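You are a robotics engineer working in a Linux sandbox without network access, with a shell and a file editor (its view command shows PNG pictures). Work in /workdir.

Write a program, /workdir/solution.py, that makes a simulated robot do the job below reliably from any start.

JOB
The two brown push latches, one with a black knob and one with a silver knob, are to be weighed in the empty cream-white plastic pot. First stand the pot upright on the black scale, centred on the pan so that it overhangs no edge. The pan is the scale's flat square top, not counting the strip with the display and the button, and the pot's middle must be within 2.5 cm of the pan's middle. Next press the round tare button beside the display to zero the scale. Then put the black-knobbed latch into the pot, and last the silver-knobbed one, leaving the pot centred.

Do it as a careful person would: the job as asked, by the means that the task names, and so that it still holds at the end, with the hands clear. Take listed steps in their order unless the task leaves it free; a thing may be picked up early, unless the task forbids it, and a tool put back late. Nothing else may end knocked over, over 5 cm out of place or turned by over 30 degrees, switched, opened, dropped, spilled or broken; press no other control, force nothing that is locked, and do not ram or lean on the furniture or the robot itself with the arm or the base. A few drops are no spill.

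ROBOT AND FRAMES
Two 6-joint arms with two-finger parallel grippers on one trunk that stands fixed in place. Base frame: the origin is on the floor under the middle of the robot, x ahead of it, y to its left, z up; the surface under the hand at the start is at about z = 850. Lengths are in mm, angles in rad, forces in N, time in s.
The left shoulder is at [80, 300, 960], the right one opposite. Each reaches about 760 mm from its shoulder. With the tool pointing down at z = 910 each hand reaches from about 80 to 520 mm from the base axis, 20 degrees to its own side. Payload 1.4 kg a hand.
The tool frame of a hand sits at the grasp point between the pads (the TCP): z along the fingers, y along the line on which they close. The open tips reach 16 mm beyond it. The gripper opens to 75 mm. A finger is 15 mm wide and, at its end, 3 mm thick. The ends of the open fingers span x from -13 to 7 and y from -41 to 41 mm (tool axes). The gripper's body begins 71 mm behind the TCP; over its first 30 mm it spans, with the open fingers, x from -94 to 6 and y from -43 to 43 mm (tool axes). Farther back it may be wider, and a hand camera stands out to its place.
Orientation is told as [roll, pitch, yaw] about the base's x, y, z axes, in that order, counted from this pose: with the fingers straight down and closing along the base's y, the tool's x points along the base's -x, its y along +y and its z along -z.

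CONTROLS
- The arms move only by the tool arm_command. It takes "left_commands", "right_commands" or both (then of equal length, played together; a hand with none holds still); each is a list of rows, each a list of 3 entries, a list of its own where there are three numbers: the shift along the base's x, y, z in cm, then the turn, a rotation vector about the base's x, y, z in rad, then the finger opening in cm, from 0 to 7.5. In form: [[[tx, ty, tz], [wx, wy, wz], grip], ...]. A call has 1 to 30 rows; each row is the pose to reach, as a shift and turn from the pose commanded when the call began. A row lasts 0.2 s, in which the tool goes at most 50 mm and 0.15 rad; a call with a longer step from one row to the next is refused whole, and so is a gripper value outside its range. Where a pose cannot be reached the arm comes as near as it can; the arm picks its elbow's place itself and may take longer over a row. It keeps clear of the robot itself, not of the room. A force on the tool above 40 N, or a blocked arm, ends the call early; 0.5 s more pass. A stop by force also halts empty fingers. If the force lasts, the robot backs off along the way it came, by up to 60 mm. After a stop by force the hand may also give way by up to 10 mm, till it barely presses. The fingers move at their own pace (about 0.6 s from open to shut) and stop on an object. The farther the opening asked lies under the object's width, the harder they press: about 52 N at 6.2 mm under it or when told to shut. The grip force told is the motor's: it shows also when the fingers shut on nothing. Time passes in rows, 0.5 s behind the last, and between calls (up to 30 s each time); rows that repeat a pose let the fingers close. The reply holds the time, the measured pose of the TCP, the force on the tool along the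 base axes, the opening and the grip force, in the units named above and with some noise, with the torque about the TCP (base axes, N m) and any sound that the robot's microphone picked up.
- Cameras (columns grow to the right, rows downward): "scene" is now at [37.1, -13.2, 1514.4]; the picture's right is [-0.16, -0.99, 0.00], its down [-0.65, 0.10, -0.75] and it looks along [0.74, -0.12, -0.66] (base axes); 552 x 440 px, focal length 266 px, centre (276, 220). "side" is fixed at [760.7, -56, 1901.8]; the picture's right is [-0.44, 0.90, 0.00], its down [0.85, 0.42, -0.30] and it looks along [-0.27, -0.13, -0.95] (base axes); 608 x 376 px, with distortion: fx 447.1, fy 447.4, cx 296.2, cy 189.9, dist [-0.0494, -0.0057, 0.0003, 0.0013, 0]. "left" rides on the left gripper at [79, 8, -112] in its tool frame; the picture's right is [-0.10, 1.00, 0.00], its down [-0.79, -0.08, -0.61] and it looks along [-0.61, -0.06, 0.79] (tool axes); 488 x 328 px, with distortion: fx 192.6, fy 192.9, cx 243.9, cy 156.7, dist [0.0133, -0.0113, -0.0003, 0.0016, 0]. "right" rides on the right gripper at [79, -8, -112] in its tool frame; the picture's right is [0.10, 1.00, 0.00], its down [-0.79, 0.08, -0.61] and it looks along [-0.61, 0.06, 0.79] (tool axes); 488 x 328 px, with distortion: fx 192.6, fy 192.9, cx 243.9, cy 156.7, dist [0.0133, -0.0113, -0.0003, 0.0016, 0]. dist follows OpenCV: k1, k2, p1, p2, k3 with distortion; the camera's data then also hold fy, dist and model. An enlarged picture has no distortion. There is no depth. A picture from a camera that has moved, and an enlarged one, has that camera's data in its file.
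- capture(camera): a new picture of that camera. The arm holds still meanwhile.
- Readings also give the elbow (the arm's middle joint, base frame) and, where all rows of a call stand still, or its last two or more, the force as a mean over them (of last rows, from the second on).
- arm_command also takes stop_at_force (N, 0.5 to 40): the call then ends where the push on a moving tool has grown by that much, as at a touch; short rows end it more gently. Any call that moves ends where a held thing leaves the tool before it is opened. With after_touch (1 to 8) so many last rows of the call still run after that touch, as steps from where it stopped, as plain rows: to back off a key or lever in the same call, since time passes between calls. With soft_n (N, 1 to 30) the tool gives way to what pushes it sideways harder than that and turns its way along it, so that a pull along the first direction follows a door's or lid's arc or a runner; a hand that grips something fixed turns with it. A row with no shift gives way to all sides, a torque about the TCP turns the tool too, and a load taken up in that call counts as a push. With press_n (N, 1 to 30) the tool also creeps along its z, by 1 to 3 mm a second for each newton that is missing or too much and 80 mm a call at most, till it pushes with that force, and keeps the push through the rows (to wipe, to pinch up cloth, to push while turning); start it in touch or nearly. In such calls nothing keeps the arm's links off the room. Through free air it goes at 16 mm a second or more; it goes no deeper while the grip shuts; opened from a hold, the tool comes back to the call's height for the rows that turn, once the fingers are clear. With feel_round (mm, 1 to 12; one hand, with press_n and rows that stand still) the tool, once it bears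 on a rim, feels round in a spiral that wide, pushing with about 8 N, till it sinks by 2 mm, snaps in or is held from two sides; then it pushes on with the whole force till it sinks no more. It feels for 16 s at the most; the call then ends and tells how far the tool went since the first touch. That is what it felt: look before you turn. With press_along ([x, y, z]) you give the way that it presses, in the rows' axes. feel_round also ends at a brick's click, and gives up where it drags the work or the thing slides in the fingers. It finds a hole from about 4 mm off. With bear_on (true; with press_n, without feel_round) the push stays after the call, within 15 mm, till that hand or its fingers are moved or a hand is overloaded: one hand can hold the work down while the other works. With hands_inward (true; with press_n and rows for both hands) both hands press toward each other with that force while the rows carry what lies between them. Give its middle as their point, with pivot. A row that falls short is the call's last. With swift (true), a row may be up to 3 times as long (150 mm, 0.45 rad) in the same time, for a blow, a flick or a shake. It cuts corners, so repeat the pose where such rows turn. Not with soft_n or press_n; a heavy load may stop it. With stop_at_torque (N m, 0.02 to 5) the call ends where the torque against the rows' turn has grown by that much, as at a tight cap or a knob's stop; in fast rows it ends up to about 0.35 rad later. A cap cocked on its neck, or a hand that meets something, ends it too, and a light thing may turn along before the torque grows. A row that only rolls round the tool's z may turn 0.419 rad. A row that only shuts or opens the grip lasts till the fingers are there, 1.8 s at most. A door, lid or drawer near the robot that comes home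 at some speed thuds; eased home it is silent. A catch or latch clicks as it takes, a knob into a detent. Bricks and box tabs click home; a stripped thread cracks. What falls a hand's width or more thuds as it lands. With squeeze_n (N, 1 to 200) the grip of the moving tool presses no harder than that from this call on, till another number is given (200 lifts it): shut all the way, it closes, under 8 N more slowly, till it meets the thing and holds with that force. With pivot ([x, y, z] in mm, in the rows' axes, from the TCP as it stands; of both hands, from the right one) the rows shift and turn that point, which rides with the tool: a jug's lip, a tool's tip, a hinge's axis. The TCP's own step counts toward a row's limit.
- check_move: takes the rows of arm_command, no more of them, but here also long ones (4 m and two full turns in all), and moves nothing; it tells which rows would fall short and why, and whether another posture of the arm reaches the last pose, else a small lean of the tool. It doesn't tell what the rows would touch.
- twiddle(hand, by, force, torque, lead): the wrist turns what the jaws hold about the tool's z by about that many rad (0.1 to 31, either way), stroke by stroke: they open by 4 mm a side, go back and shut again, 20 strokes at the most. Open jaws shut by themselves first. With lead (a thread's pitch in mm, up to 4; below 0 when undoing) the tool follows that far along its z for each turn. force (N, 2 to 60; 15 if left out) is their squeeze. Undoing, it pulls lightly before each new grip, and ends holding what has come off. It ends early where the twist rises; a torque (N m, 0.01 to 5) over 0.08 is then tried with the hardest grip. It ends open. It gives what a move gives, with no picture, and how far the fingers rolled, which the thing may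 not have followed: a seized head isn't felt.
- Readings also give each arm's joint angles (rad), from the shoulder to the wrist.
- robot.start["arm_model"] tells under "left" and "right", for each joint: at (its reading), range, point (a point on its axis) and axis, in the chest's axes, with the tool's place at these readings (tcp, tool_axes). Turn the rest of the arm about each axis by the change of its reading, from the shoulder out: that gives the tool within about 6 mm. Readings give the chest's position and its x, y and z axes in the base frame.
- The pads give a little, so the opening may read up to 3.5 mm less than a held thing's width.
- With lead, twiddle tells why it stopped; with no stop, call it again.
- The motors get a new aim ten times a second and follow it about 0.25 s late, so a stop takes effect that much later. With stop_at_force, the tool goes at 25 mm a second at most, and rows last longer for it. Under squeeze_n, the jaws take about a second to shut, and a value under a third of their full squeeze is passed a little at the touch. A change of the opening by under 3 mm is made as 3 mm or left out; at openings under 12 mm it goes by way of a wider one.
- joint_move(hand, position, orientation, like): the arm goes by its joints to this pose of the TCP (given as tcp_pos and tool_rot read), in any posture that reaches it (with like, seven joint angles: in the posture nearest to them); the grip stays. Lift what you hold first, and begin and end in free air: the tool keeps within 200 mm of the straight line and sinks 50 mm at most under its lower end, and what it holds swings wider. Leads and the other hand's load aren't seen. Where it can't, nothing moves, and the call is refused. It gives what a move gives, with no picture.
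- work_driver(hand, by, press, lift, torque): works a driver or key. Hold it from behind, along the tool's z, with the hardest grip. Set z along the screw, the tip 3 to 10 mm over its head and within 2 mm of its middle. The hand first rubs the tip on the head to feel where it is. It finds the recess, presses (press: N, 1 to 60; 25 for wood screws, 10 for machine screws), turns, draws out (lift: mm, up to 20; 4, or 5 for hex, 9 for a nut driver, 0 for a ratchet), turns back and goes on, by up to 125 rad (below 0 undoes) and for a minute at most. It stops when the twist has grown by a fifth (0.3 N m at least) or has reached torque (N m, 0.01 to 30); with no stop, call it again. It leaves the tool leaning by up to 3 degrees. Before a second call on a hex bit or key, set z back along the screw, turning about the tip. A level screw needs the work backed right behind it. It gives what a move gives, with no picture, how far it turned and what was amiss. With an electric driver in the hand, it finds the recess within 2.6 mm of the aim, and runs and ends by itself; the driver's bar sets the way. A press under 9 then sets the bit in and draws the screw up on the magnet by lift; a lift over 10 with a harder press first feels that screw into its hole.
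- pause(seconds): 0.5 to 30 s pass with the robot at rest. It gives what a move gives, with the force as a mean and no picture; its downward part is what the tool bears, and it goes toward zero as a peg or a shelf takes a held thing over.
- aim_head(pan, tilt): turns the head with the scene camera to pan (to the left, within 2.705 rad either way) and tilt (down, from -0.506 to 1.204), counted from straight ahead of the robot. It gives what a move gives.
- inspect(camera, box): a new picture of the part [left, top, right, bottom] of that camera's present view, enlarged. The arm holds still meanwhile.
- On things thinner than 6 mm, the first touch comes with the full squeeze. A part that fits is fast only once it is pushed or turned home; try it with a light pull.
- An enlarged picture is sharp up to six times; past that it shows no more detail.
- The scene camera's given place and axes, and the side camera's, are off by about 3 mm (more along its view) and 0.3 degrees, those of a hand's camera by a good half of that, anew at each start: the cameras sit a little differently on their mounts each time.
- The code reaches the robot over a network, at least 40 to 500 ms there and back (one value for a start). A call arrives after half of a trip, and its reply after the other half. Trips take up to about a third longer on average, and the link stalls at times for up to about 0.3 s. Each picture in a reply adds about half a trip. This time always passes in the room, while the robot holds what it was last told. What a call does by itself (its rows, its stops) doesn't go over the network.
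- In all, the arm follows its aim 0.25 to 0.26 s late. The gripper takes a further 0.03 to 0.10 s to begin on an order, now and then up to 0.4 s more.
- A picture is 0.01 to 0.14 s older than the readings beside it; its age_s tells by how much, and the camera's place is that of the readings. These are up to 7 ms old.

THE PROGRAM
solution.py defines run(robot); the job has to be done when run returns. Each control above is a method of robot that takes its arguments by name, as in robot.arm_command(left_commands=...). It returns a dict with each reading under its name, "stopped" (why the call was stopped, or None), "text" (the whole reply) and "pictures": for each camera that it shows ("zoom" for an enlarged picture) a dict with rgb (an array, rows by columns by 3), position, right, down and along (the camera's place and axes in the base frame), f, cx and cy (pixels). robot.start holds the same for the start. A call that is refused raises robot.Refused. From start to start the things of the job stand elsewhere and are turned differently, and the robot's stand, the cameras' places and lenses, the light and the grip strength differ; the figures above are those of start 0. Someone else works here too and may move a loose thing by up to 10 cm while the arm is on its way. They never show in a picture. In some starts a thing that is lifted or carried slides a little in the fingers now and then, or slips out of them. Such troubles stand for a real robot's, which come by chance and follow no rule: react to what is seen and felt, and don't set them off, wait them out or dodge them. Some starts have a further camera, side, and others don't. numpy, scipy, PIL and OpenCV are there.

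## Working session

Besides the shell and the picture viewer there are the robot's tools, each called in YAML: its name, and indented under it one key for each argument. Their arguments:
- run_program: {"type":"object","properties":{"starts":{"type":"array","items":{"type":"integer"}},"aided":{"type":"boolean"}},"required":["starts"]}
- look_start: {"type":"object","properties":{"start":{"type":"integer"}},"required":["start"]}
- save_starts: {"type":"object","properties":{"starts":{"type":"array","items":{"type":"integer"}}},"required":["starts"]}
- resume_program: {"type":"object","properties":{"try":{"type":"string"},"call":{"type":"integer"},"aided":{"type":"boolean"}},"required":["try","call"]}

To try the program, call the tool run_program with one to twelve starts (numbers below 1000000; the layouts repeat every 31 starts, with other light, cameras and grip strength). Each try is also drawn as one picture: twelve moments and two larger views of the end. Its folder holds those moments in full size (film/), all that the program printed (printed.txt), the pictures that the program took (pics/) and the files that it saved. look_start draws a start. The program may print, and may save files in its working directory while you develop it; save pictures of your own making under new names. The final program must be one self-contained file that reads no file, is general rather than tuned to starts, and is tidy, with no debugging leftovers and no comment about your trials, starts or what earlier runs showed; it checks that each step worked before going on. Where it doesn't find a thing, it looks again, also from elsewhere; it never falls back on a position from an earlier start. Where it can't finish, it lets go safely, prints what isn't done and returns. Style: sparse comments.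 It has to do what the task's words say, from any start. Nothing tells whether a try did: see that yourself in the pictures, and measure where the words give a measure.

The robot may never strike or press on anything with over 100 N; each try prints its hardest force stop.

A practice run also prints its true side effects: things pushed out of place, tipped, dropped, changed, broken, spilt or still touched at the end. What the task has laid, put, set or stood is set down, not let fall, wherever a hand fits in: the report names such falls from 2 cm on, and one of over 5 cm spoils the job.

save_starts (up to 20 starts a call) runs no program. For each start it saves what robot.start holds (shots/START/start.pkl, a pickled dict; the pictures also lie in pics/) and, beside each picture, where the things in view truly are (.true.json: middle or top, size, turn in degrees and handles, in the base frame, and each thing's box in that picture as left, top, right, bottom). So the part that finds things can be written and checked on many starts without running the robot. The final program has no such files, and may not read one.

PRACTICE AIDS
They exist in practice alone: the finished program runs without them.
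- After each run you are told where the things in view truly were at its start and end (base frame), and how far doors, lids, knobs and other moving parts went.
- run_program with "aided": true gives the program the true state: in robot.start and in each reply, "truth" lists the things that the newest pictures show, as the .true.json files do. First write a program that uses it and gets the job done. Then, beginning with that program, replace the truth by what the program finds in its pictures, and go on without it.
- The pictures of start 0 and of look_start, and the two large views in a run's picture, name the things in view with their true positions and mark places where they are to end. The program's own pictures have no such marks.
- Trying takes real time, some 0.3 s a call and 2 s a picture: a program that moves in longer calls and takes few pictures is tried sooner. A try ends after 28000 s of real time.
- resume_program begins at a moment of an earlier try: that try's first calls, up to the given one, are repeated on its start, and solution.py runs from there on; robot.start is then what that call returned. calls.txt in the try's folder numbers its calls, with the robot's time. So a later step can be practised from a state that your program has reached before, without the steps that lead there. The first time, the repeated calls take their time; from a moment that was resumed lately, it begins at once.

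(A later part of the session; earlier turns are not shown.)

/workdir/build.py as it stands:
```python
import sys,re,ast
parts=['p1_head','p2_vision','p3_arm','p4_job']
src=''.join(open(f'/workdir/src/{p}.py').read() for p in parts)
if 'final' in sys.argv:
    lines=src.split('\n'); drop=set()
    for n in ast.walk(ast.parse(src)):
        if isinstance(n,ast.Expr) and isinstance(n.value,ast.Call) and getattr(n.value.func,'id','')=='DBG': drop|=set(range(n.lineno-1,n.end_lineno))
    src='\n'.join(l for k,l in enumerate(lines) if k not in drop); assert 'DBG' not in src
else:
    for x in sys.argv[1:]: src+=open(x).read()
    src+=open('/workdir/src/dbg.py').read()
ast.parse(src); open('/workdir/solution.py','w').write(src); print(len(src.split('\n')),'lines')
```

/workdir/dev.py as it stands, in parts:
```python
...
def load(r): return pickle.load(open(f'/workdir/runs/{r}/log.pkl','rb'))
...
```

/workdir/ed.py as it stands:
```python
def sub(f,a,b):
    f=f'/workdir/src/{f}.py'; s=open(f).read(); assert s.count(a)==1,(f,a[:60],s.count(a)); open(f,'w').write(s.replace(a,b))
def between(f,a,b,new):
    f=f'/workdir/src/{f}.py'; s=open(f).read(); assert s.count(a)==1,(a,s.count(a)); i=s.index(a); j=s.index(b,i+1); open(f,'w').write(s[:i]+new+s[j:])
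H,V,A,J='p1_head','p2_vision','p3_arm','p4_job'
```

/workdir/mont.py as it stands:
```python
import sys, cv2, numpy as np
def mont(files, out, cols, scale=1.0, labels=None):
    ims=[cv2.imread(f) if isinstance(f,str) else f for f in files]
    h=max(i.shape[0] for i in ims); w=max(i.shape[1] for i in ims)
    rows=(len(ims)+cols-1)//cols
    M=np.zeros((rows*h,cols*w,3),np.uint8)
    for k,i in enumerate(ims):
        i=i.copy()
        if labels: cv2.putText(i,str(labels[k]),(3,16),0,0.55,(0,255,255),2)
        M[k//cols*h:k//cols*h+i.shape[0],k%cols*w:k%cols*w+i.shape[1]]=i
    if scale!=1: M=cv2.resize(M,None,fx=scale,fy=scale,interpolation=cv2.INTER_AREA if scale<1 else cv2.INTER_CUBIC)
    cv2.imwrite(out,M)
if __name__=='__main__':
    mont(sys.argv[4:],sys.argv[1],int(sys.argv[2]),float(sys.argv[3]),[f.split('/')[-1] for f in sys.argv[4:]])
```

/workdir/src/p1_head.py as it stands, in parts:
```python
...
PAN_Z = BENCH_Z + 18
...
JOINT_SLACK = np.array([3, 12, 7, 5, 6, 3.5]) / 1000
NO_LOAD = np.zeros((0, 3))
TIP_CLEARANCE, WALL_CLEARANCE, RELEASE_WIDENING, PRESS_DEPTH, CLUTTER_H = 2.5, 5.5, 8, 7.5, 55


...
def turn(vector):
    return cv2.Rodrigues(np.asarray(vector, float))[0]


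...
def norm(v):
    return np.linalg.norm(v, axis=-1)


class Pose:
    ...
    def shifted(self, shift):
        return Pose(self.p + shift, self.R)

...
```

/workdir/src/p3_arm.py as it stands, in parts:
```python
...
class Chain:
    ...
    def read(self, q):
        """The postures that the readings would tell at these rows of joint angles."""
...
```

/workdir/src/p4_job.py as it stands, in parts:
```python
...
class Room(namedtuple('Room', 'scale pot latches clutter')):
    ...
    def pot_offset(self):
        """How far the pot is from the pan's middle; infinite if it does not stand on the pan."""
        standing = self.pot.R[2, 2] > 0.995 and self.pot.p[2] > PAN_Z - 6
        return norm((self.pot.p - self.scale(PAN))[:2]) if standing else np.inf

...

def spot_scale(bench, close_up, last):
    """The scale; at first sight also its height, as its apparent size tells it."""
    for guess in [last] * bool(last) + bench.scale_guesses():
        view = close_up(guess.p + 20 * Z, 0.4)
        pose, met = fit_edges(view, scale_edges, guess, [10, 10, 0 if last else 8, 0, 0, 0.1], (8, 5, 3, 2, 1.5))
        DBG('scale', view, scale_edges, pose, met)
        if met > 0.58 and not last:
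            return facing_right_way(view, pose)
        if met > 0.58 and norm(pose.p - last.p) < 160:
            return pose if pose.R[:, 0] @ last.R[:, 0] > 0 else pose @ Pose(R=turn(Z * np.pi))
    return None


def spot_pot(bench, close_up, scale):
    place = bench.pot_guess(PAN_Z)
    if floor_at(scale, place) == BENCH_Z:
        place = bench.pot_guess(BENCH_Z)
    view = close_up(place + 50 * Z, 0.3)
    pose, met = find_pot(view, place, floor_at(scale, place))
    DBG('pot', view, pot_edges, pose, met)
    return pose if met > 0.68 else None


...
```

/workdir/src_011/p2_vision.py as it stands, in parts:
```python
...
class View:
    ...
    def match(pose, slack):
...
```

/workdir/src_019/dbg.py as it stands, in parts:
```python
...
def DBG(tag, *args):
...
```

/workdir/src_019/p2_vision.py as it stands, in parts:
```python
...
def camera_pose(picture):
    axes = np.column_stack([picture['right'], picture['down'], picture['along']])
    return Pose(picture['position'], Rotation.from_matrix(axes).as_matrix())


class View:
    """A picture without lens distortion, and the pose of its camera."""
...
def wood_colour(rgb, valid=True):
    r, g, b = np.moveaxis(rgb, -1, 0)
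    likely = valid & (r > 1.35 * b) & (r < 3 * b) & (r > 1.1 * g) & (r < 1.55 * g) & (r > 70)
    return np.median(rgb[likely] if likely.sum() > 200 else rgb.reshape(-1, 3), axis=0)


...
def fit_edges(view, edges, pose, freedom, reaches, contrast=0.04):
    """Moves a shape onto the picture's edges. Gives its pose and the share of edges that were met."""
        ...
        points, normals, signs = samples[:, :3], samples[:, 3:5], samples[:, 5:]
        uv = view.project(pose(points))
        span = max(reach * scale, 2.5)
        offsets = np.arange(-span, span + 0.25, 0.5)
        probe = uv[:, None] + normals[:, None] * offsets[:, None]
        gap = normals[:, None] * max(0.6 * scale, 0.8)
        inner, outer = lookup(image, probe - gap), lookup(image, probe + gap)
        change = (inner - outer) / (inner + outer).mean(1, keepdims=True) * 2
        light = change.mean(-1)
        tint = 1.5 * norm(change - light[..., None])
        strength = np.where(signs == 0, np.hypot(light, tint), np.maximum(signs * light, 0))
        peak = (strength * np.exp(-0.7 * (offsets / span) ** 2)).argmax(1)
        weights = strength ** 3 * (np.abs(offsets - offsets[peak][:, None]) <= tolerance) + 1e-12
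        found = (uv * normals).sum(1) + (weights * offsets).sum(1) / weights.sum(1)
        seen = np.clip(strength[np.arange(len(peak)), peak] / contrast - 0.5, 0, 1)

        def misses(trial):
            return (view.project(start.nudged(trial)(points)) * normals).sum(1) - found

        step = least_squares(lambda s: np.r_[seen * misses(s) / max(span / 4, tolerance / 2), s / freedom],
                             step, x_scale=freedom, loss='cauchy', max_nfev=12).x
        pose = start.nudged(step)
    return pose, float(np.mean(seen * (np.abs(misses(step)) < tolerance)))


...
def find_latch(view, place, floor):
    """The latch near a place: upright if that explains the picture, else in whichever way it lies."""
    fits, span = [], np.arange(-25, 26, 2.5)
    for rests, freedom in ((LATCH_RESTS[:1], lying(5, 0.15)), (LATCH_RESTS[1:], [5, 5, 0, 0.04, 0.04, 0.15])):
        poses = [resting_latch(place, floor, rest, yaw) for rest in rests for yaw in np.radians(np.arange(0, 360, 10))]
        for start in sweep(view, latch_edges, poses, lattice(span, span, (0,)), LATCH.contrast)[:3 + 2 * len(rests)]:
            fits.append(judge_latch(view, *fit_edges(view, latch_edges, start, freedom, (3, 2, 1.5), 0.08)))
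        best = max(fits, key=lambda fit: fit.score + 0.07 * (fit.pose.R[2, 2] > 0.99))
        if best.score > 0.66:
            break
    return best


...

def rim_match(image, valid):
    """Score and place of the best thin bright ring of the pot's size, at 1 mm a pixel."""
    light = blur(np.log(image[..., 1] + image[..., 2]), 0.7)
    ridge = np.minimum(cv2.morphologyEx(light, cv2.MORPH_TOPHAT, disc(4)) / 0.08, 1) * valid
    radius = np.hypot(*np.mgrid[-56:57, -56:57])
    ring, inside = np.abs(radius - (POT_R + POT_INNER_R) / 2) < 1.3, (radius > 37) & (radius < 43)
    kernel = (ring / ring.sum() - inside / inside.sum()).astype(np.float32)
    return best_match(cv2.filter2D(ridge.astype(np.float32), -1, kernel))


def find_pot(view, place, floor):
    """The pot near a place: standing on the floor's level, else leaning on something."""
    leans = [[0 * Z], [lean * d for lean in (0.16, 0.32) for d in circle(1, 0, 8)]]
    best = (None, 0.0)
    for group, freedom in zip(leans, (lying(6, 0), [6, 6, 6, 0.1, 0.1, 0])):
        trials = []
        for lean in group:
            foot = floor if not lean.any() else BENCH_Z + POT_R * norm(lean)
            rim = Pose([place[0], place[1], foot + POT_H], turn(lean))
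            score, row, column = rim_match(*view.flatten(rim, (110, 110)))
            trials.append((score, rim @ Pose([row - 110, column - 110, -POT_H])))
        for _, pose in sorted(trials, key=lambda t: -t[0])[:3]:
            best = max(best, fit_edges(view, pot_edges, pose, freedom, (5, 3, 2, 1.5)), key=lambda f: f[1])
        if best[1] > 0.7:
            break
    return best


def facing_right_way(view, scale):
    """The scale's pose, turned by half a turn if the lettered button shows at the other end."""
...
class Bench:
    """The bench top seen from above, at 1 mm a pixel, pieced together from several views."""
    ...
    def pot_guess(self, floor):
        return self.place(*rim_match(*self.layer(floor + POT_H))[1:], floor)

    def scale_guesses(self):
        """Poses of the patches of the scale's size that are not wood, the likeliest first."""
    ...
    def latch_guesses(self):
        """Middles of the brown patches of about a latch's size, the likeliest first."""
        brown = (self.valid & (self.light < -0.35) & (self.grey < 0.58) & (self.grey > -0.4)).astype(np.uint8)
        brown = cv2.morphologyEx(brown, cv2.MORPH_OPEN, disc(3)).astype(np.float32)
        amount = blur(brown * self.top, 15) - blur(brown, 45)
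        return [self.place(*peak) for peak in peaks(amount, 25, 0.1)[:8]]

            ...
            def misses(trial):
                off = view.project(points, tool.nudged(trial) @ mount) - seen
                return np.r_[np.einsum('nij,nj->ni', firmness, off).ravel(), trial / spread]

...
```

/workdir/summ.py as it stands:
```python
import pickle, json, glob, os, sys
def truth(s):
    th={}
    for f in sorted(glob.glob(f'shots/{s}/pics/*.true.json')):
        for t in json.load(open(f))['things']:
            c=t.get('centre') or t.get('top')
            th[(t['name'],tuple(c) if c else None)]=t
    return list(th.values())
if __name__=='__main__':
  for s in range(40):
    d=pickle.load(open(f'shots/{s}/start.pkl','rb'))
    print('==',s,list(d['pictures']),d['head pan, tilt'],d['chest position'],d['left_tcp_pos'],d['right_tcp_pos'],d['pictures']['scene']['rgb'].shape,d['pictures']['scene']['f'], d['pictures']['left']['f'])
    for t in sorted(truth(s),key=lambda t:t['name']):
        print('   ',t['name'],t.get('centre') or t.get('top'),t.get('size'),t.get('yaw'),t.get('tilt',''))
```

View /workdir/v/a.png

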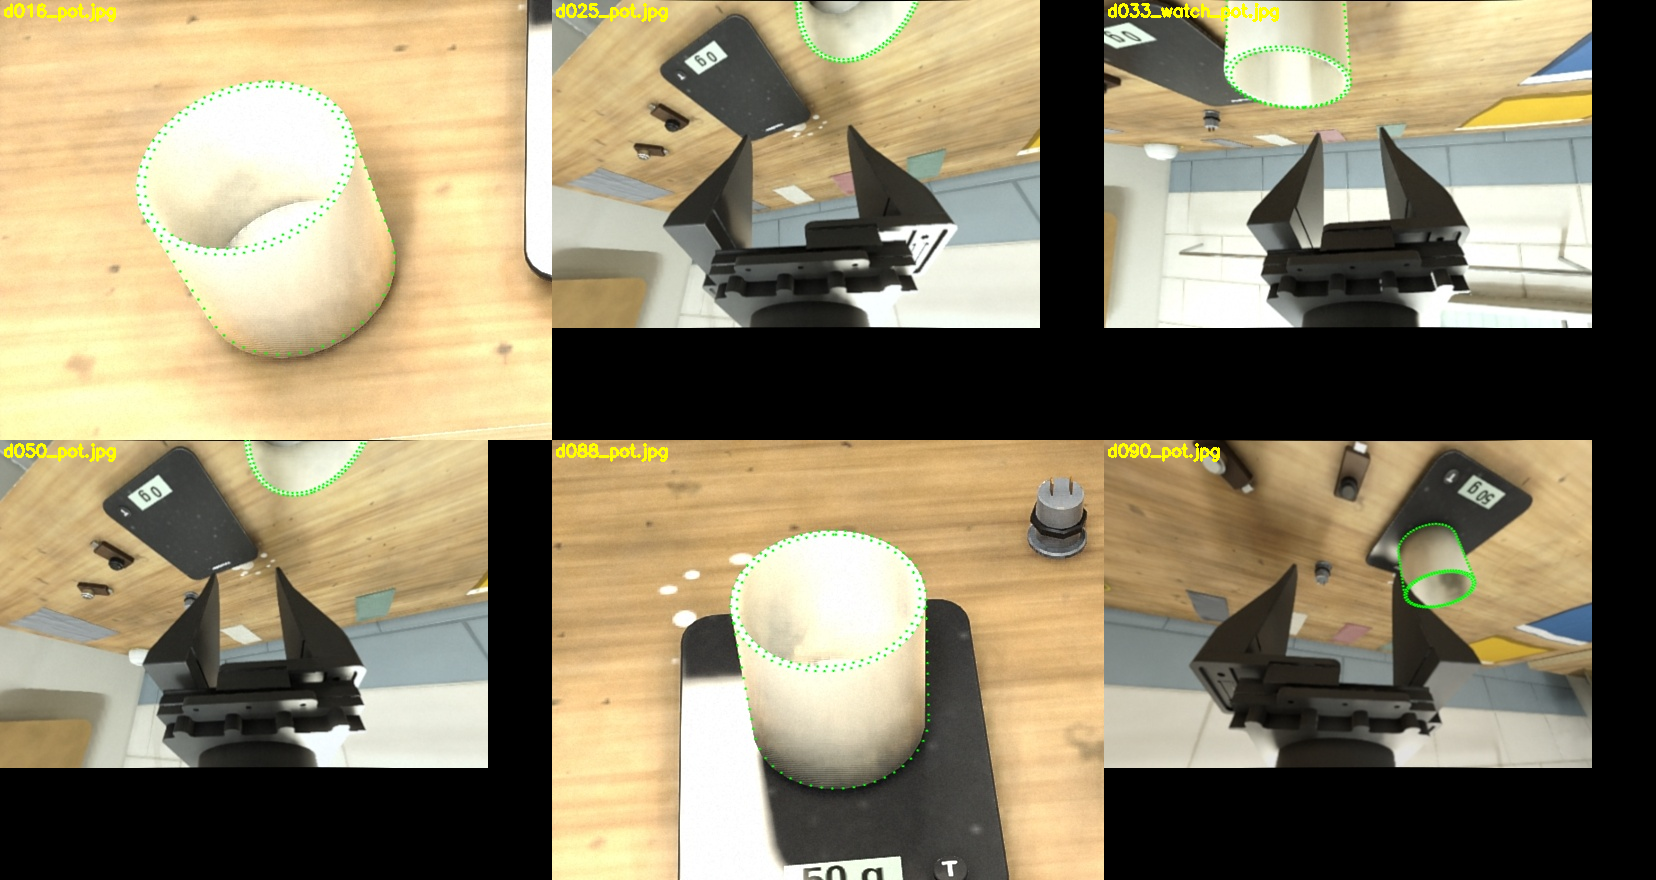

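```bash
cd /workdir && cat dev.py src/dbg.py | head -130; python - <<'E'
import glob,re
import numpy as np
for tag in ('pot','scale','watch pot','watch scale','watch latch','held pot','held latch'):
    rows=[]
    for f in sorted(glob.glob('runs/01[2-9]_*/notes.txt')):
        v=[float(m.group(1)) for l in open(f) if (m:=re.match(r'\d+ '+tag+r' \[[^\]]*\] rot\[[^\]]*\] (\S+)',l))]
        if v: rows.append((np.median(v),min(v),f.split('/')[1]))
    rows.sort()
    print(tag, ' '.join(f'{n.replace("_start",":")}={a:.2f}/{b:.2f}' for a,b,n in rows[:8]), '| median',np.median([r[0] for r in rows]))
E
```

```text
import pickle,time,sys,glob
exec(''.join(open(f'/workdir/src/{p}.py').read() for p in ['p1_head','p2_vision','p3_arm','p4_job']))
from summ import truth
from mont import mont
np.set_printoptions(suppress=True,linewidth=220,precision=1)
def DBG(*a): pass
def img(view): return np.uint8(np.clip(view.rgb-6,0,255))[...,::-1].copy()
def draw(view,edges,pose,im=None,col=(0,255,0)):
    im=img(view) if im is None else im
    for u in view.project(pose(edges(view,pose)[:,:3])): cv2.circle(im,tuple(np.int32(np.clip(u,-999,999)*16)),10,col,-1,cv2.LINE_AA,4)
    return im
def load(r): return pickle.load(open(f'/workdir/runs/{r}/log.pkl','rb'))
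def replay(r):
    """gives {call number: (View, arm name, tool pose)} for all pictures, and the first bench"""
    st,L=load(r)
    class Rb: start=st
    A={h:Arm(Rb,h) for h in('left','right')}; V={}; B=None; zs=[]
    for k,(n,kw,o) in enumerate(L):
        if n=='arm_command':
            for h in A:
                if h+'_commands' in kw: A[h].note(o)
        if n=='inspect' or (n=='capture' and kw['camera']=='scene'):
            v=View(list(o['pictures'].values())[0]); V[k+1]=(v,None,None); zs.append(v)
            if len(zs)==4: B=Bench(zs)
        elif n=='capture':
            a=A[kw['camera']]; v=View(o['pictures'][a.name],a.pose@a.mount); f=B.locate(v,a.pose)
            if f: a.chain.learn(a.q,a.pose.nudged(f[0]),f[1]); v.pose=a.pose@a.mount
            V[k+1]=(v,a.name,a.pose)
    return V,B

import pickle, time, traceback
LOG = []
def _fmt(a):
    if isinstance(a, Pose):
        z = a.R[:, 2]
        if z[2] < -0.1:
            return '%s pitch %.0f head %.0f ydir %.0f/%.0f' % (np.round(a.p, 1), np.degrees(np.arccos(np.clip(-z[2], -1, 1))), np.degrees(np.arctan2(z[1], z[0])), np.degrees(np.arctan2(a.R[1, 1], a.R[0, 1])), np.degrees(np.arcsin(a.R[2, 1])))
        return '%s rot%s' % (np.round(a.p, 1), np.degrees(turn_vector(a.R)).round())
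    if isinstance(a, np.ndarray):
        return str(np.round(a, 2 if a.size == 6 else 1)) if a.size < 20 else 'arr'
    if isinstance(a, (float, np.floating)):
        return '%.2f' % a
    return str(a)
NOTES = []
def DBG(tag, *args):
    np.set_printoptions(suppress=True, linewidth=200)
    args = list(args)
    if tag == 'setback' and not isinstance(args[0], Setback): print(traceback.format_exc()[-700:])
    if args and isinstance(args[0], View):
        view = args.pop(0); im = np.uint8(np.clip(view.rgb - 6, 0, 255))[..., ::-1].copy()
        try:
            if args and callable(args[0]):
                edges = args.pop(0)
                for u in view.project(args[0](edges(view, args[0])[:, :3])):
                    cv2.circle(im, tuple(np.int32(np.clip(u, -999, 999) * 16)), 10, (0, 255, 0), -1, cv2.LINE_AA, 4)
            elif args and isinstance(args[0], np.ndarray) and args[0].ndim == 2:
                k = args[0]; im[:k.shape[0], :k.shape[1]] = np.uint8(k * 255)[..., None]
        except Exception: pass
        cv2.imwrite('d%03d_%s.jpg' % (len(LOG), tag.replace(' ', '_')), im)
    line = '%d %s %s' % (len(LOG), tag, ' '.join(map(_fmt, args)))
    NOTES.append(line)
    if tag.startswith('!'): print(line)
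class Logged:
    def __init__(s, r): s.r = r; s.start = r.start; s.Refused = r.Refused
    def __getattr__(s, name):
        def call(**kw):
            out = getattr(s.r, name)(**kw); LOG.append((name, kw, out))
            if name == 'arm_command':
                h = 'left' if 'left_commands' in kw else 'right'; rows = kw[h + '_commands']
                extra = [l for l in out['text'].split('\n') if not l.startswith(('left', 'right', 't:', 'chest', 'head'))]
                NOTES.append('   %d t%.0f %s n%d d%s g%.0f -> %s op %.1f gf %.0f F%s %s' % (len(LOG), out['t'], h[0], len(rows), np.round(np.array(rows[-1][0]) * 10, 1), rows[-1][2] * 10, out[h + '_tcp_pos'], out[h + '_opening'], out[h + '_grasp_force'], np.round(out[h + '_wrist_force']), ' | '.join(extra)[:300]))
                if out['stopped'] or 'sound' in out['text']: print(len(LOG), 'STOP' if out['stopped'] else '', ' | '.join(extra)[:200])
            return out
        return call
_locate = Bench.locate
def _loc(self, view, tool):
    f = _locate(self, view, tool)
    DBG('fix', tool, *(['none'] if f is None else [f[0][:3], np.degrees(f[0][3:]), 'sd', np.sqrt(np.diag(f[1]))[:3]]))
    return f
Bench.locate = _loc
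_run = run
def run(robot):
    t0 = time.process_time()
    try: _run(Logged(robot))
    except Exception: print(traceback.format_exc()[-900:])
    finally:
        print('calls', len(LOG), 'pics', sum(n in ('capture', 'inspect') for n, _, _ in LOG), 'cpu %.0f' % (time.process_time() - t0))
        open('notes.txt', 'w').write('\n'.join(NOTES) + '\n')
        pickle.dump((robot.start, LOG), open('log.pkl', 'wb'))
pot 019:128=0.58/0.13 014:9=0.89/0.21 012:75=0.89/0.88 013:78=0.89/0.88 017:113=0.91/0.91 016:61=0.92/0.90 019:134=0.92/0.91 013:73=0.94/0.92 | median 0.99
scale 019:151=0.56/0.32 017:113=0.68/0.65 018:125=0.71/0.70 018:135=0.73/0.72 018:131=0.74/0.73 017:89=0.74/0.73 012:75=0.75/0.74 013:76=0.75/0.74 | median 0.8200000000000001
watch pot 016:1=0.69/0.61 012:70=0.75/0.68 018:131=0.76/0.62 013:81=0.77/0.11 018:153=0.77/0.41 018:124=0.77/0.63 019:132=0.78/0.52 012:63=0.78/0.74 | median 0.87
watch scale 018:129=0.75/0.75 019:146=0.79/0.77 018:125=0.80/0.79 013:77=0.81/0.63 012:69=0.81/0.77 019:139=0.81/0.61 014:7=0.82/0.81 018:133=0.83/0.80 | median 0.9075
watch latch 012:92=0.74/0.67 017:100=0.76/0.69 017:93=0.76/0.69 018:148=0.77/0.61 018:153=0.77/0.68 018:131=0.77/0.20 012:65=0.78/0.31 017:91=0.78/0.74 | median 0.8474999999999999
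held pot 016:1=0.64/0.60 018:131=0.67/0.62 018:125=0.69/0.67 017:84=0.74/0.70 019:139=0.75/0.66 013:77=0.75/0.74 012:63=0.76/0.74 014:1=0.77/0.61 | median 0.89
held latch 017:123=0.76/0.73 018:148=0.80/0.71 012:92=0.80/0.78 018:125=0.80/0.75 012:66=0.81/0.80 012:68=0.81/0.78 018:144=0.82/0.77 014:26=0.83/0.79 | median 0.8775
```

```bash
cd /workdir/runs/019_start151 && grep -E "^[0-9]+ scale \[" notes.txt | cut -c1-100; python ../../mont.py /workdir/v/a.png 3 0.9 $(ls d*_scale.jpg | grep -v watch | head -9)
```

```text
10 scale [576.7 127.1 850.5] rot[ 0. -0. -0.] 0.78
54 scale [577.1 127.  850. ] rot[ 0. -0. -0.] 0.56
55 scale [575.8 127.1 850. ] rot[ 0. -0. -0.] 0.57
56 scale [ 653.1 -682.6  850. ] rot[-0. -0. -2.] 0.36
57 scale [ 236.5 -181.2  850. ] rot[ 0.  0. -0.] 0.49
58 scale [236.6  92.4 850. ] rot[ 0. -0.  1.] 0.45
60 scale [574.2 126.1 850. ] rot[ 0. -0.  0.] 0.78
88 scale [576.9 127.  850. ] rot[ 0. -0. -0.] 0.62
121 scale [575.8 127.  850. ] rot[ 0. -0. -0.] 0.57
122 scale [575.8 127.1 850. ] rot[-0. -0. -0.] 0.57
123 scale [ 653.  -682.7  850. ] rot[-0. -0. -2.] 0.36
124 scale [ 236.5 -181.4  850. ] rot[ 0.  0. -0.] 0.51
125 scale [236.6  92.4 850. ] rot[ 0. -0.  1.] 0.43
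127 scale [574.2 126.  850. ] rot[ 0. -0. -0.] 0.78
154 scale [575.8 127.  850. ] rot[ 0. -0. -0.] 0.55
155 scale [575.8 127.  850. ] rot[ 0. -0. -0.] 0.55
156 scale [ 649.  -682.9  850. ] rot[-0. -0. -2.] 0.32
157 scale [ 236.6 -181.2  850. ] rot[0. 0. 0.] 0.52
158 scale [236.6  92.2 850. ] rot[ 0. -0.  1.] 0.49
160 scale [574.1 126.  850. ] rot[ 0. -0. -0.] 0.78
199 scale [575.8 127.  850. ] rot[ 0. -0. -0.] 0.57
200 scale [575.8 127.  850. ] rot[ 0. -0. -0.] 0.59
244 scale [575.8 127.  850. ] rot[ 0. -0. -0.] 0.62
```

View /workdir/v/a.png

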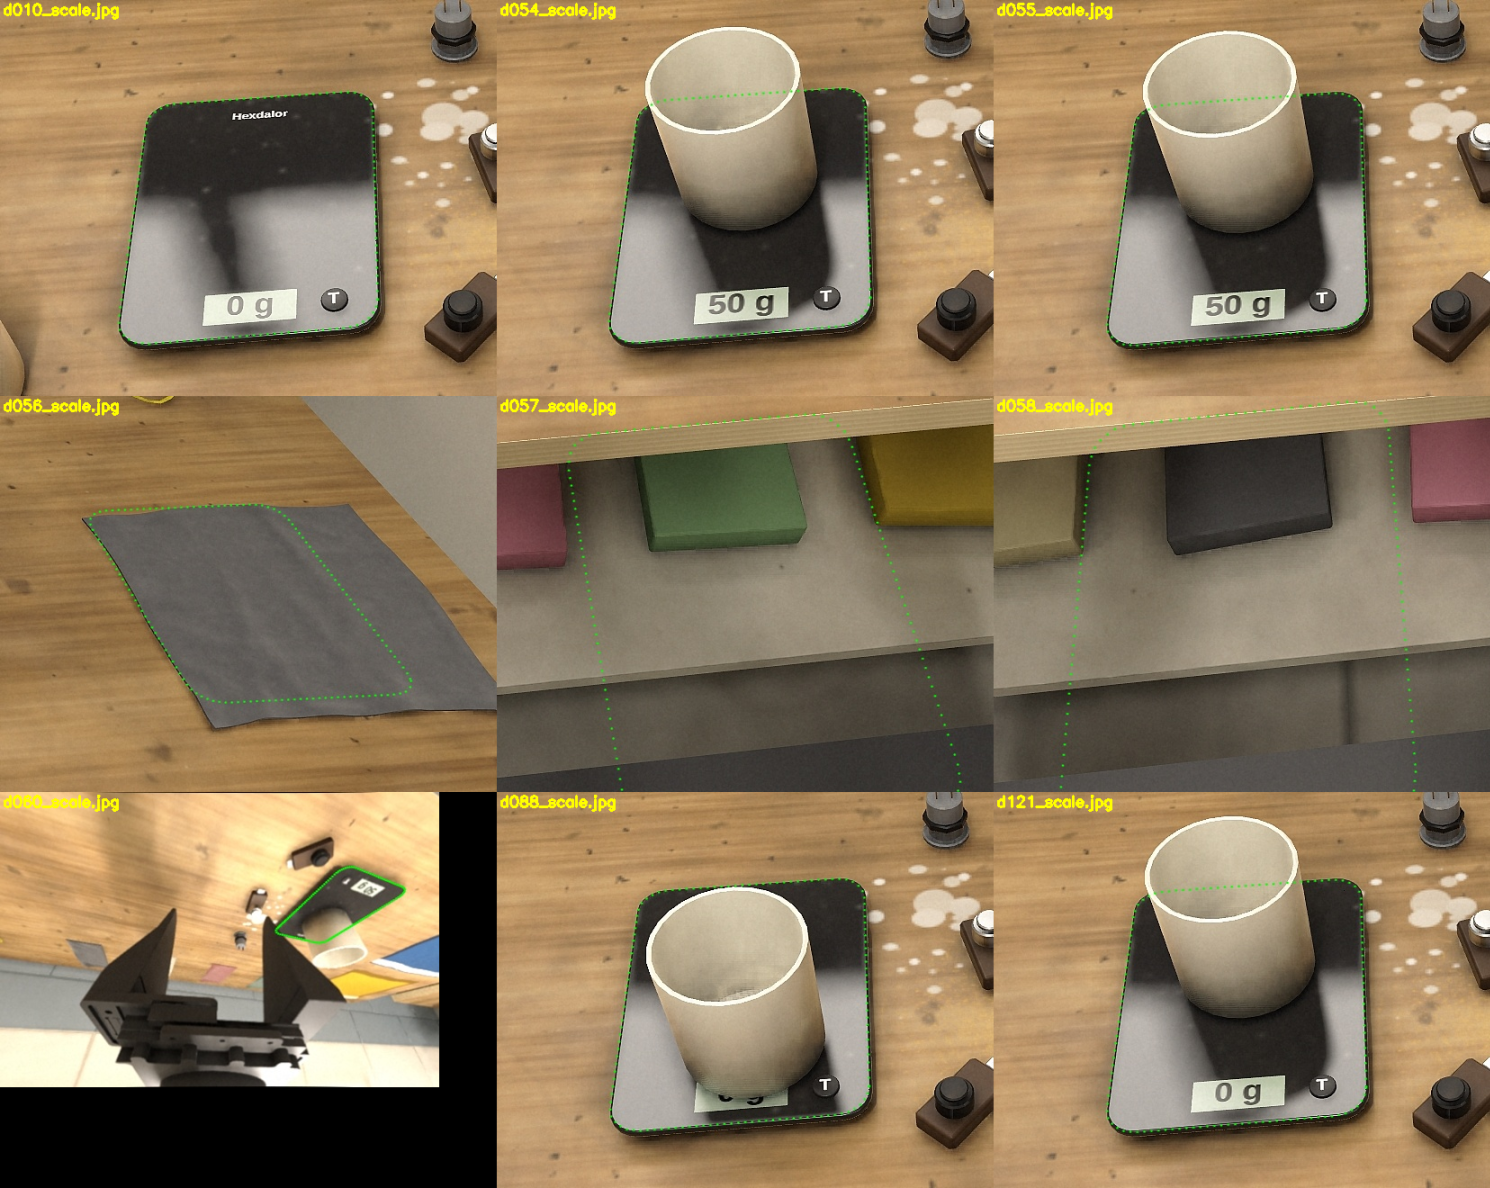

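```bash
cd /workdir && cat > texp.py <<'E'
from dev import *
import os
out={}
for f in sorted(glob.glob('runs/01[0-9]_*/log.pkl')):
    r=f.split('/')[1]; s=int(r.split('start')[1])
    if s in out: continue
    st,L=load(r)
    z=[o['pictures']['zoom'] for n,kw,o in L if n=='inspect'][2]
    h=[list(o['pictures'].values())[0] for n,kw,o in L if n=='capture' and kw['camera']!='scene']
    w=lambda p:wood_colour(np.float32(p['rgb']))
    out[s]=(r,w(z),np.mean(z['rgb'].max(-1)>250),np.max([w(p)[1] for p in h]),np.min([w(p)[1] for p in h]))
rows=sorted(out.values(),key=lambda r:r[1][1])
for r in rows[:4]+rows[-8:]: print(r[0],r[1],'sat %.2f'%r[2],r[3],r[4])
print(len(rows),np.percentile([r[1][1] for r in rows],[10,50,90]),np.percentile([r[3] for r in rows],[10,50,90,100]),np.percentile([r[4] for r in rows],[0,10,50,90]))
E
python texp.py; cat tfind.py twatch.py
```

```text
013_start80 [146. 111.  70.] sat 0.00 164.0 115.0
012_start63 [147. 114.  70.] sat 0.00 179.0 128.0
018_start129 [161. 114.  68.] sat 0.00 192.0 155.0
011_start41 [141. 116.  82.] sat 0.00 186.0 113.0
018_start126 [201. 160. 112.] sat 0.00 162.0 110.0
017_start90 [212. 166. 120.] sat 0.03 199.0 136.0
017_start85 [204. 168. 122.] sat 0.21 199.0 118.0
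019_start147 [210. 169. 123.] sat 0.10 181.0 111.0
010_start20 [202. 170. 132.] sat 0.01 193.0 138.0
013_start76 [204. 172. 128.] sat 0.00 199.0 129.0
012_start68 [213. 173. 125.] sat 0.31 199.0 135.0
019_start128 [219. 180. 123.] sat 0.27 180.0 122.0
89 [122.8 141.  160. ] [158.8 180.  196.  207. ] [ 87. 102. 125. 147.]
from dev import *
import re
rows=[]; seen=set(); tiles=[]; t0=time.time(); n=0
for d in sorted(glob.glob('runs/'+sys.argv[1])):
    r=d.split('/')[-1]; st,L=load(r)
    for l in open(d+'/notes.txt'):
        m=re.match(r'(\d+) latch \[([^\]]*)\].* (-?[\d.]+) (\S+)$',l.strip())
        if not m or L[int(m.group(1))-1][0]!='inspect': continue
        k=int(m.group(1)); p=np.array(m.group(2).split(),float); key=(r,*np.round(p[:2]/25))
        if key in seen: continue
        seen.add(key); v=View(L[k-1][2]['pictures']['zoom']); place=np.r_[p[:2]+np.random.default_rng(k).uniform(-12,12,2),850]
        fit=find_latch(v,place,850.); n+=1; rows.append((fit.score,float(m.group(3)),r[4:].replace('start',''),k,fit.knob_light,fit.pose.R[2,2]))
        if 0.38<fit.score<0.66 or (fit.score>.6 and fit.pose.R[2,2]<.95):
            c=v.project(fit.pose.p).astype(int); im=np.pad(draw(v,latch_edges,fit.pose),((100,100),(100,100),(0,0)))[c[1]:c[1]+200,c[0]:c[0]+200].copy()
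            if im.shape[:2]==(200,200): cv2.putText(im,'%s %d %.2f'%(rows[-1][2],k,fit.score),(2,14),0,0.5,(0,255,255),1); tiles.append(im)
print((time.time()-t0)/n)
print(' '.join('%.2f/%.2f'%(a[0],a[1]) for a in sorted(rows)).replace('0.','.'))
print('knob',np.sort([a[4] for a in rows if a[0]>.55]).round(2).tolist())
tiles=tiles[:27]; tiles+=[0*tiles[0]]*(-len(tiles)%9)
cv2.imwrite('v/a.png',np.vstack([np.hstack(tiles[k:k+9]) for k in range(0,len(tiles),9)]))
from dev import *
import re,os
def P(p,rv): return Pose(np.array(p.split(),float),turn(np.radians(np.array(rv.split(),float))))
if not os.path.exists('/tmp/watch.pkl'):
    C=[]
    for d in sorted(glob.glob('runs/01[01]_*')):
        r=d.split('/')[-1]; st,L=load(r)
        N=open(d+'/notes.txt').read().split('\n')
        if r[-2:] in('44','61'): continue
        V,B=replay(r); pot=None; tare=False
        for l in N:
            m=re.match(r'\d+ pot \[([^\]]*)\] rot\[([^\]]*)\]',l)
            if m: pot=P(*m.groups())
            if ' plan ' in l and 'cost' not in l: tare='tare' in l
            m=re.match(r'(\d+) watch (\w+) \[([^\]]*)\] rot\[([^\]]*)\] ([\d.]+) \[([^\]]*)\]',l)
            if not m: continue
            k=int(m.group(1)); v,h,tool=V[k]; op=[o[h+'_opening'] for n,kw,o in L[:k] if n=='arm_command'][-1]
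            for finger in finger_slices(op,9):
                for piece in zip(finger,finger[1:]): v.hide(tool(np.concatenate(piece)))
            e=P(m.group(3),m.group(4)).nudged(-np.array(m.group(6).split(),float)); vd=v.__dict__|{'pose':(v.pose.p,v.pose.R)}
            C.append((r,k,m.group(2),vd,(e.p,e.R),float(m.group(5)),np.array(m.group(6).split(),float)))
            if tare: C.append((r,k,'tarepot',vd,(pot.p,pot.R),1.0,np.zeros(6)))
    pickle.dump(C,open('/tmp/watch.pkl','wb'))
C=pickle.load(open('/tmp/watch.pkl','rb')); tiles=[]; stats={}
for r,k,kind,vd,e,met0,step0 in C:
    if kind=='scale': continue
    v=View.__new__(View); v.__dict__=dict(vd); v.pose=Pose(*vd['pose']); pose=Pose(*e); shape={'latch':LATCH,'scale':SCALE}.get(kind,POT)
    n=v.within(v.project(pose(shape.edges(v,pose)[:,:3]))).sum()
    if n<20: stats.setdefault(kind,[]).append(np.nan); continue
    found,met=track(v,shape,[pose],lattice(2.5*outward(6),2.5*outward(6),3.5*outward(2 if shape is POT else 0)),shape.freedom); s=pose.step_to(found)
    stats.setdefault(kind,[]).append(met)
    if met<.6 or (norm(s[:3]-step0[:3])>4 and kind!='tarepot') or norm(s[:3])>9:
        print(r[4:],k,kind,n,'%.2f>%.2f'%(met0,met),step0[:3],s[:3])
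        im=cv2.resize(draw(v,shape.edges,found),(300,200),interpolation=cv2.INTER_AREA); cv2.putText(im,r[4:].replace('start','')+' %d %.2f'%(k,met),(2,194),0,0.5,(0,255,255),1); tiles.append(im)
for k,m in stats.items(): print(k,len(m),np.isnan(m).sum(),np.nanpercentile(m,[0,10,25,50]).round(2).tolist())
tiles=tiles[:24]; tiles+=[0*tiles[0]]*(-len(tiles)%6)
cv2.imwrite('v/a.png',np.vstack([np.hstack(tiles[k:k+6]) for k in range(0,len(tiles),6)]))
```

```bash
cd /workdir && cat > tglare.py <<'E'
from dev import *
import re,os
def P(p,rv): return Pose(np.array(p.split(),float),turn(np.radians(np.array(rv.split(),float))))
if not os.path.exists('/tmp/glare.pkl'):
    C=[]
    for d in sorted(glob.glob('runs/01[2-9]_*')):
        r=d.split('/')[-1]
        if r[:3] in('014','015','016'): continue
        st,L=load(r); N=open(d+'/notes.txt').read().split('\n')
        k0=[k for k,(n,kw,o) in enumerate(L) if n=='capture' and kw['camera']=='scene']
        pic=lambda k:list(L[k][2]['pictures'].values())[0]
        item={'run':r,'map':[pic(k) for k in range(k0[0],k0[0]+4)],'fits':[]}
        cnt={}
        for l in N:
            m=re.match(r'(\d+) (scale|pot|latch) \[([^\]]*)\] rot\[([^\]]*)\] ([\d.]+)',l)
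            if m and L[int(m.group(1))-1][0]=='inspect':
                cnt[m.group(2)]=cnt.get(m.group(2),0)+1
                if cnt[m.group(2)]<=2: p=P(m.group(3),m.group(4)); item['fits'].append((m.group(2),int(m.group(1)),pic(int(m.group(1))-1),p.p,p.R,float(m.group(5))))
        C.append(item)
    pickle.dump(C,open('/tmp/glare.pkl','wb'))
C=pickle.load(open('/tmp/glare.pkl','rb'))
def gain(p,g): return p|{'rgb':np.uint8(np.clip(p['rgb']*float(g),0,255))}
if __name__=='__main__':
  for g in map(float,sys.argv[1:]):
    res={'scale':[],'pot':[],'false':[]}
    for it in C:
        sc=[f for f in it['fits'] if f[0]=='scale'][0]; V0=View(it['map'][0]); al=V0.pose.R[:,2]; sh=al*(850-sc[3][2])/al[2]
        for kind,k,pic,p,R,met0 in it['fits']:
            v=View(gain(pic,g),camera_pose(pic).shifted(sh*(k>sc[1])))
            if kind=='pot':
                pose,met=find_pot(v,p+(4,-3,0),850. if p[2]<860 else 868.); res['pot'].append((met,norm(pose.p-p),it['run'][9:],k))
            if kind=='scale':
                pose,met=fit_edges(v,scale_edges,Pose(p+(3,2,0),R),[10,10,0 if k>sc[1] else 8,0,0,.1],(8,5,3,2,1.5)); res['scale'].append((met,norm(pose.p-p),it['run'][9:],k))
                if k==sc[1]: res['false'].append((-find_pot(v,p,868.)[1],0,it['run'][9:],k))
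    for kind,rows in res.items():
        print(g,kind,len(rows),np.percentile([r[0] for r in rows],[10,50]).round(2).tolist(),' '.join('%s:%d=%.2f(%.0f)'%(r[2],r[3],r[0],r[1]) for r in sorted(rows)[:7]),'| far',sum(r[1]>4 for r in rows))
E
time python tglare.py 1 1.2
```

```text
1.0 scale 120 [0.78, 0.91] 151:54=0.54(0) 125:53=0.72(0) 135:56=0.72(0) 76:53=0.73(0) 89:55=0.73(0) 75:54=0.74(0) 64:55=0.74(0) | far 0
1.0 pot 120 [0.94, 0.99] 128:41=0.38(0) 128:16=0.40(0) 78:38=0.89(0) 75:55=0.89(0) 131:16=0.89(0) 78:16=0.90(0) 75:16=0.90(0) | far 0
1.0 false 60 [-0.38, -0.29] 153:10=-0.46(0) 73:10=-0.44(0) 83:10=-0.43(0) 69:10=-0.39(0) 100:10=-0.39(0) 135:10=-0.39(0) 71:10=-0.38(0) | far 0
1.2 scale 120 [0.77, 0.91] 151:54=0.60(0) 135:56=0.71(0) 125:53=0.72(0) 89:55=0.74(0) 75:54=0.74(0) 64:55=0.74(0) 124:56=0.75(0) | far 0
1.2 pot 120 [0.79, 0.97] 128:16=0.23(143) 128:41=0.25(143) 68:16=0.65(0) 85:16=0.68(0) 90:16=0.71(0) 68:60=0.73(0) 66:16=0.73(0) | far 2
1.2 false 60 [-0.42, -0.29] 83:10=-0.47(0) 73:10=-0.44(0) 153:10=-0.44(0) 135:10=-0.43(0) 69:10=-0.43(0) 132:10=-0.42(0) 127:10=-0.42(0) | far 0
real	0m43.549s
user	0m41.978s
sys	0m1.247s
```

```bash
cd /workdir && python - <<'E'
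from ed import *
sub(V,"""        light = change.mean(-1)
        tint = 1.5 * norm(change - light[..., None])
""","""        unburnt = np.minimum(inner, outer) < BURNT_OUT
        light = (change * unburnt).sum(-1) / np.maximum(unburnt.sum(-1), 1)
        tint = 1.5 * norm(change - light[..., None])
""")
sub(V,"""    return pose, float(np.mean(seen * (np.abs(misses(step)) < tolerance)))
""","""    met = seen * (np.abs(misses(step)) < tolerance)
    excused = (1 - met) * (np.maximum(inner, outer)[:, len(offsets) // 2].min(-1) > BURNT_OUT)
    return pose, float(met.sum() / (len(met) - 0.85 * excused.sum()))
""")
sub(H,"""NO_LOAD = np.zeros((0, 3))
""","""NO_LOAD = np.zeros((0, 3))
BURNT_OUT = 245
""")
E
python tglare.py 1 1.2
python - <<'E'
import sys; sys.argv=['x']
exec(open('/workdir/tglare.py').read().split("if __name__")[0])
it=[c for c in C if c['run'].endswith('128')][0]
kind,k,pic,p,R,m=[f for f in it['fits'] if f[0]=='pot'][0]
rgb=pic['rgb']; print(rgb[90:130:8,280], rgb[235:280:5,270])
cv2.imwrite('v/a.png',np.hstack([rgb[...,::-1], np.dstack([np.uint8(np.clip((rgb[...,2].astype(float)-200)*4.6,0,255))]*3)]))
E
```

```text
1.0 scale 120 [0.78, 0.91] 151:54=0.53(0) 125:53=0.72(0) 135:56=0.72(0) 89:55=0.73(0) 76:53=0.74(0) 75:54=0.74(0) 64:55=0.74(0) | far 0
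1.0 pot 120 [0.96, 0.99] 128:41=0.70(0) 128:16=0.72(0) 78:38=0.89(0) 75:55=0.89(0) 131:16=0.89(0) 78:16=0.90(0) 75:16=0.90(0) | far 0
1.0 false 60 [-0.38, -0.29] 153:10=-0.46(0) 73:10=-0.46(0) 83:10=-0.43(0) 135:10=-0.40(0) 69:10=-0.39(0) 100:10=-0.39(0) 71:10=-0.38(0) | far 0
1.2 scale 120 [0.78, 0.9] 151:54=0.60(0) 135:56=0.71(0) 125:53=0.72(0) 89:55=0.74(0) 75:54=0.75(0) 64:55=0.76(0) 82:54=0.76(0) | far 0
1.2 pot 120 [0.96, 0.99] 128:41=0.42(136) 128:16=0.48(144) 78:38=0.89(0) 131:16=0.90(0) 75:55=0.90(0) 75:16=0.90(0) 78:16=0.91(0) | far 2
1.2 false 60 [-0.41, -0.3] 73:10=-0.49(0) 83:10=-0.44(0) 153:10=-0.44(0) 69:10=-0.43(0) 144:10=-0.42(0) 127:10=-0.41(0) 71:10=-0.41(0) | far 0
[[252 254 252]
 [253 255 255]
 [255 255 255]
 [255 255 255]
 [253 253 254]] [[255 254 255]
 [255 255 255]
 [254 254 254]
 [252 251 241]
 [255 255 238]
 [255 255 239]
 [252 253 231]
 [254 255 230]
 [255 255 225]]
```

View /workdir/v/a.png

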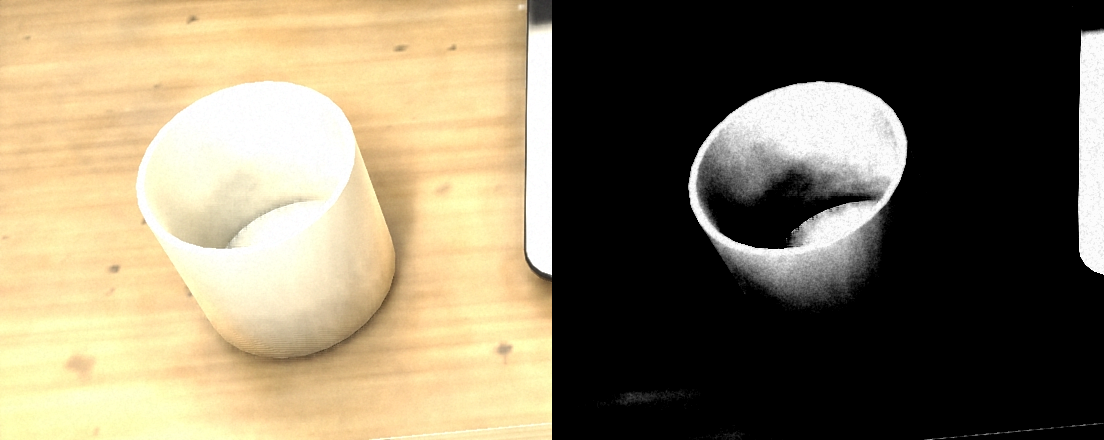

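```bash
cd /workdir && python - <<'E'
from ed import *
between(J,'def spot_scale(','def spot_pot(','''def spot_scale(bench, close_up, last):
    """The scale; at first sight also its height, as its apparent size tells it."""
    guesses = bench.scale_guesses()
    if last:
        guesses = [last] + [guess for guess in guesses if norm(guess.p - last.p) < 160]
    fits = []
    for guess in guesses:
        view = close_up(guess.p + 20 * Z, 0.4)
        pose, met = fit_edges(view, scale_edges, guess, [10, 10, 0 if last else 8, 0, 0, 0.1], (8, 5, 3, 2, 1.5))
        DBG('scale', view, scale_edges, pose, met)
        fits.append((met, pose, view))
        if met > 0.68:
            break
    met, pose, view = max(fits, key=lambda fit: fit[0], default=(0, None, None))
    if met < (0.47 if last else 0.6):
        return None
    if not last:
        return facing_right_way(view, pose)
    return pose if pose.R[:, 0] @ last.R[:, 0] > 0 else pose @ Pose(R=turn(Z * np.pi))


''')
sub(V,"""        for _, pose in sorted(trials, key=lambda t: -t[0])[:3]:
            best = max(best, fit_edges(view, pot_edges, pose, freedom, (5, 3, 2, 1.5)), key=lambda f: f[1])
""","""        for _, start in sorted(trials, key=lambda trial: -trial[0])[:3]:
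            pose, met = fit_edges(view, pot_edges, start, freedom, (5, 3, 2, 1.5))
            if met > best[1] and upright(pose) == upright(start):
                best = pose, met
""")
sub(V,"""def rim_match(""",'''def upright(pose):
    return pose.R[2, 2] > 0.995


def rim_match(''')
sub(V,"fit.score + 0.07 * (fit.pose.R[2, 2] > 0.99)","fit.score + 0.07 * upright(fit.pose)")
sub(J,"standing = self.pot.R[2, 2] > 0.995 and self.pot.p[2] > PAN_Z - 6","standing = upright(self.pot) and self.pot.p[2] > PAN_Z - 6")
E
grep -n "^def spot_pot" -B3 -A3 src/p4_job.py | head -12; cat > tmap.py <<'E'
import sys; G=list(map(float,sys.argv[1:]))
exec(open('/workdir/tglare.py').read().split("if __name__")[0])
for g in G:
    bad=[]
    for it in C:
        sc=[f for f in it['fits'] if f[0]=='scale'][0]; al=View(it['map'][0]).pose.R[:,2]; sh=al*(850-sc[3][2])/al[2]
        B=Bench([View(gain(p,g),camera_pose(p).shifted(sh)) for p in it['map']])
        sg=[norm((q.p-sc[3]-sh)[:2]) for q in B.scale_guesses()]
        pot=[f for f in it['fits'] if f[0]=='pot'][0]; pg=norm((B.pot_guess(868.)-pot[3])[:2]),norm((B.pot_guess(850.)-pot[3])[:2])
        lg=B.latch_guesses(); lr=[]
        for f in [f for f in it['fits'] if f[0]=='latch' and f[5]>.55]:
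            d=[norm((q-f[3])[:2]) for q in lg]; lr.append(int(np.argmin(d)) if d and min(d)<25 else 9)
        if not sg or sg[0]>10 or pg[1]>6 or pg[0]>30 or max(lr,default=0)>2: bad.append((it['run'][9:],np.round(sg).tolist(),np.round(pg).tolist(),lr))
    print(g,bad)
E
time python tmap.py 1 1.2 0.7
```

```text
209-    return pose if pose.R[:, 0] @ last.R[:, 0] > 0 else pose @ Pose(R=turn(Z * np.pi))
210-
211-
212:def spot_pot(bench, close_up, scale):
213-    place = bench.pot_guess(PAN_Z)
214-    if floor_at(scale, place) == BENCH_Z:
215-        place = bench.pot_guess(BENCH_Z)
1.0 []
1.2 [('128', [650.0, 7.0, 658.0, 802.0], [262.0, 285.0], [0, 1])]
0.7 []
real	5m12.545s
user	5m11.922s
sys	0m20.939s
```

```bash
cd /workdir && python build.py && rm -rf src_020 && cp -r src src_020
```

```text
1483 lines
```

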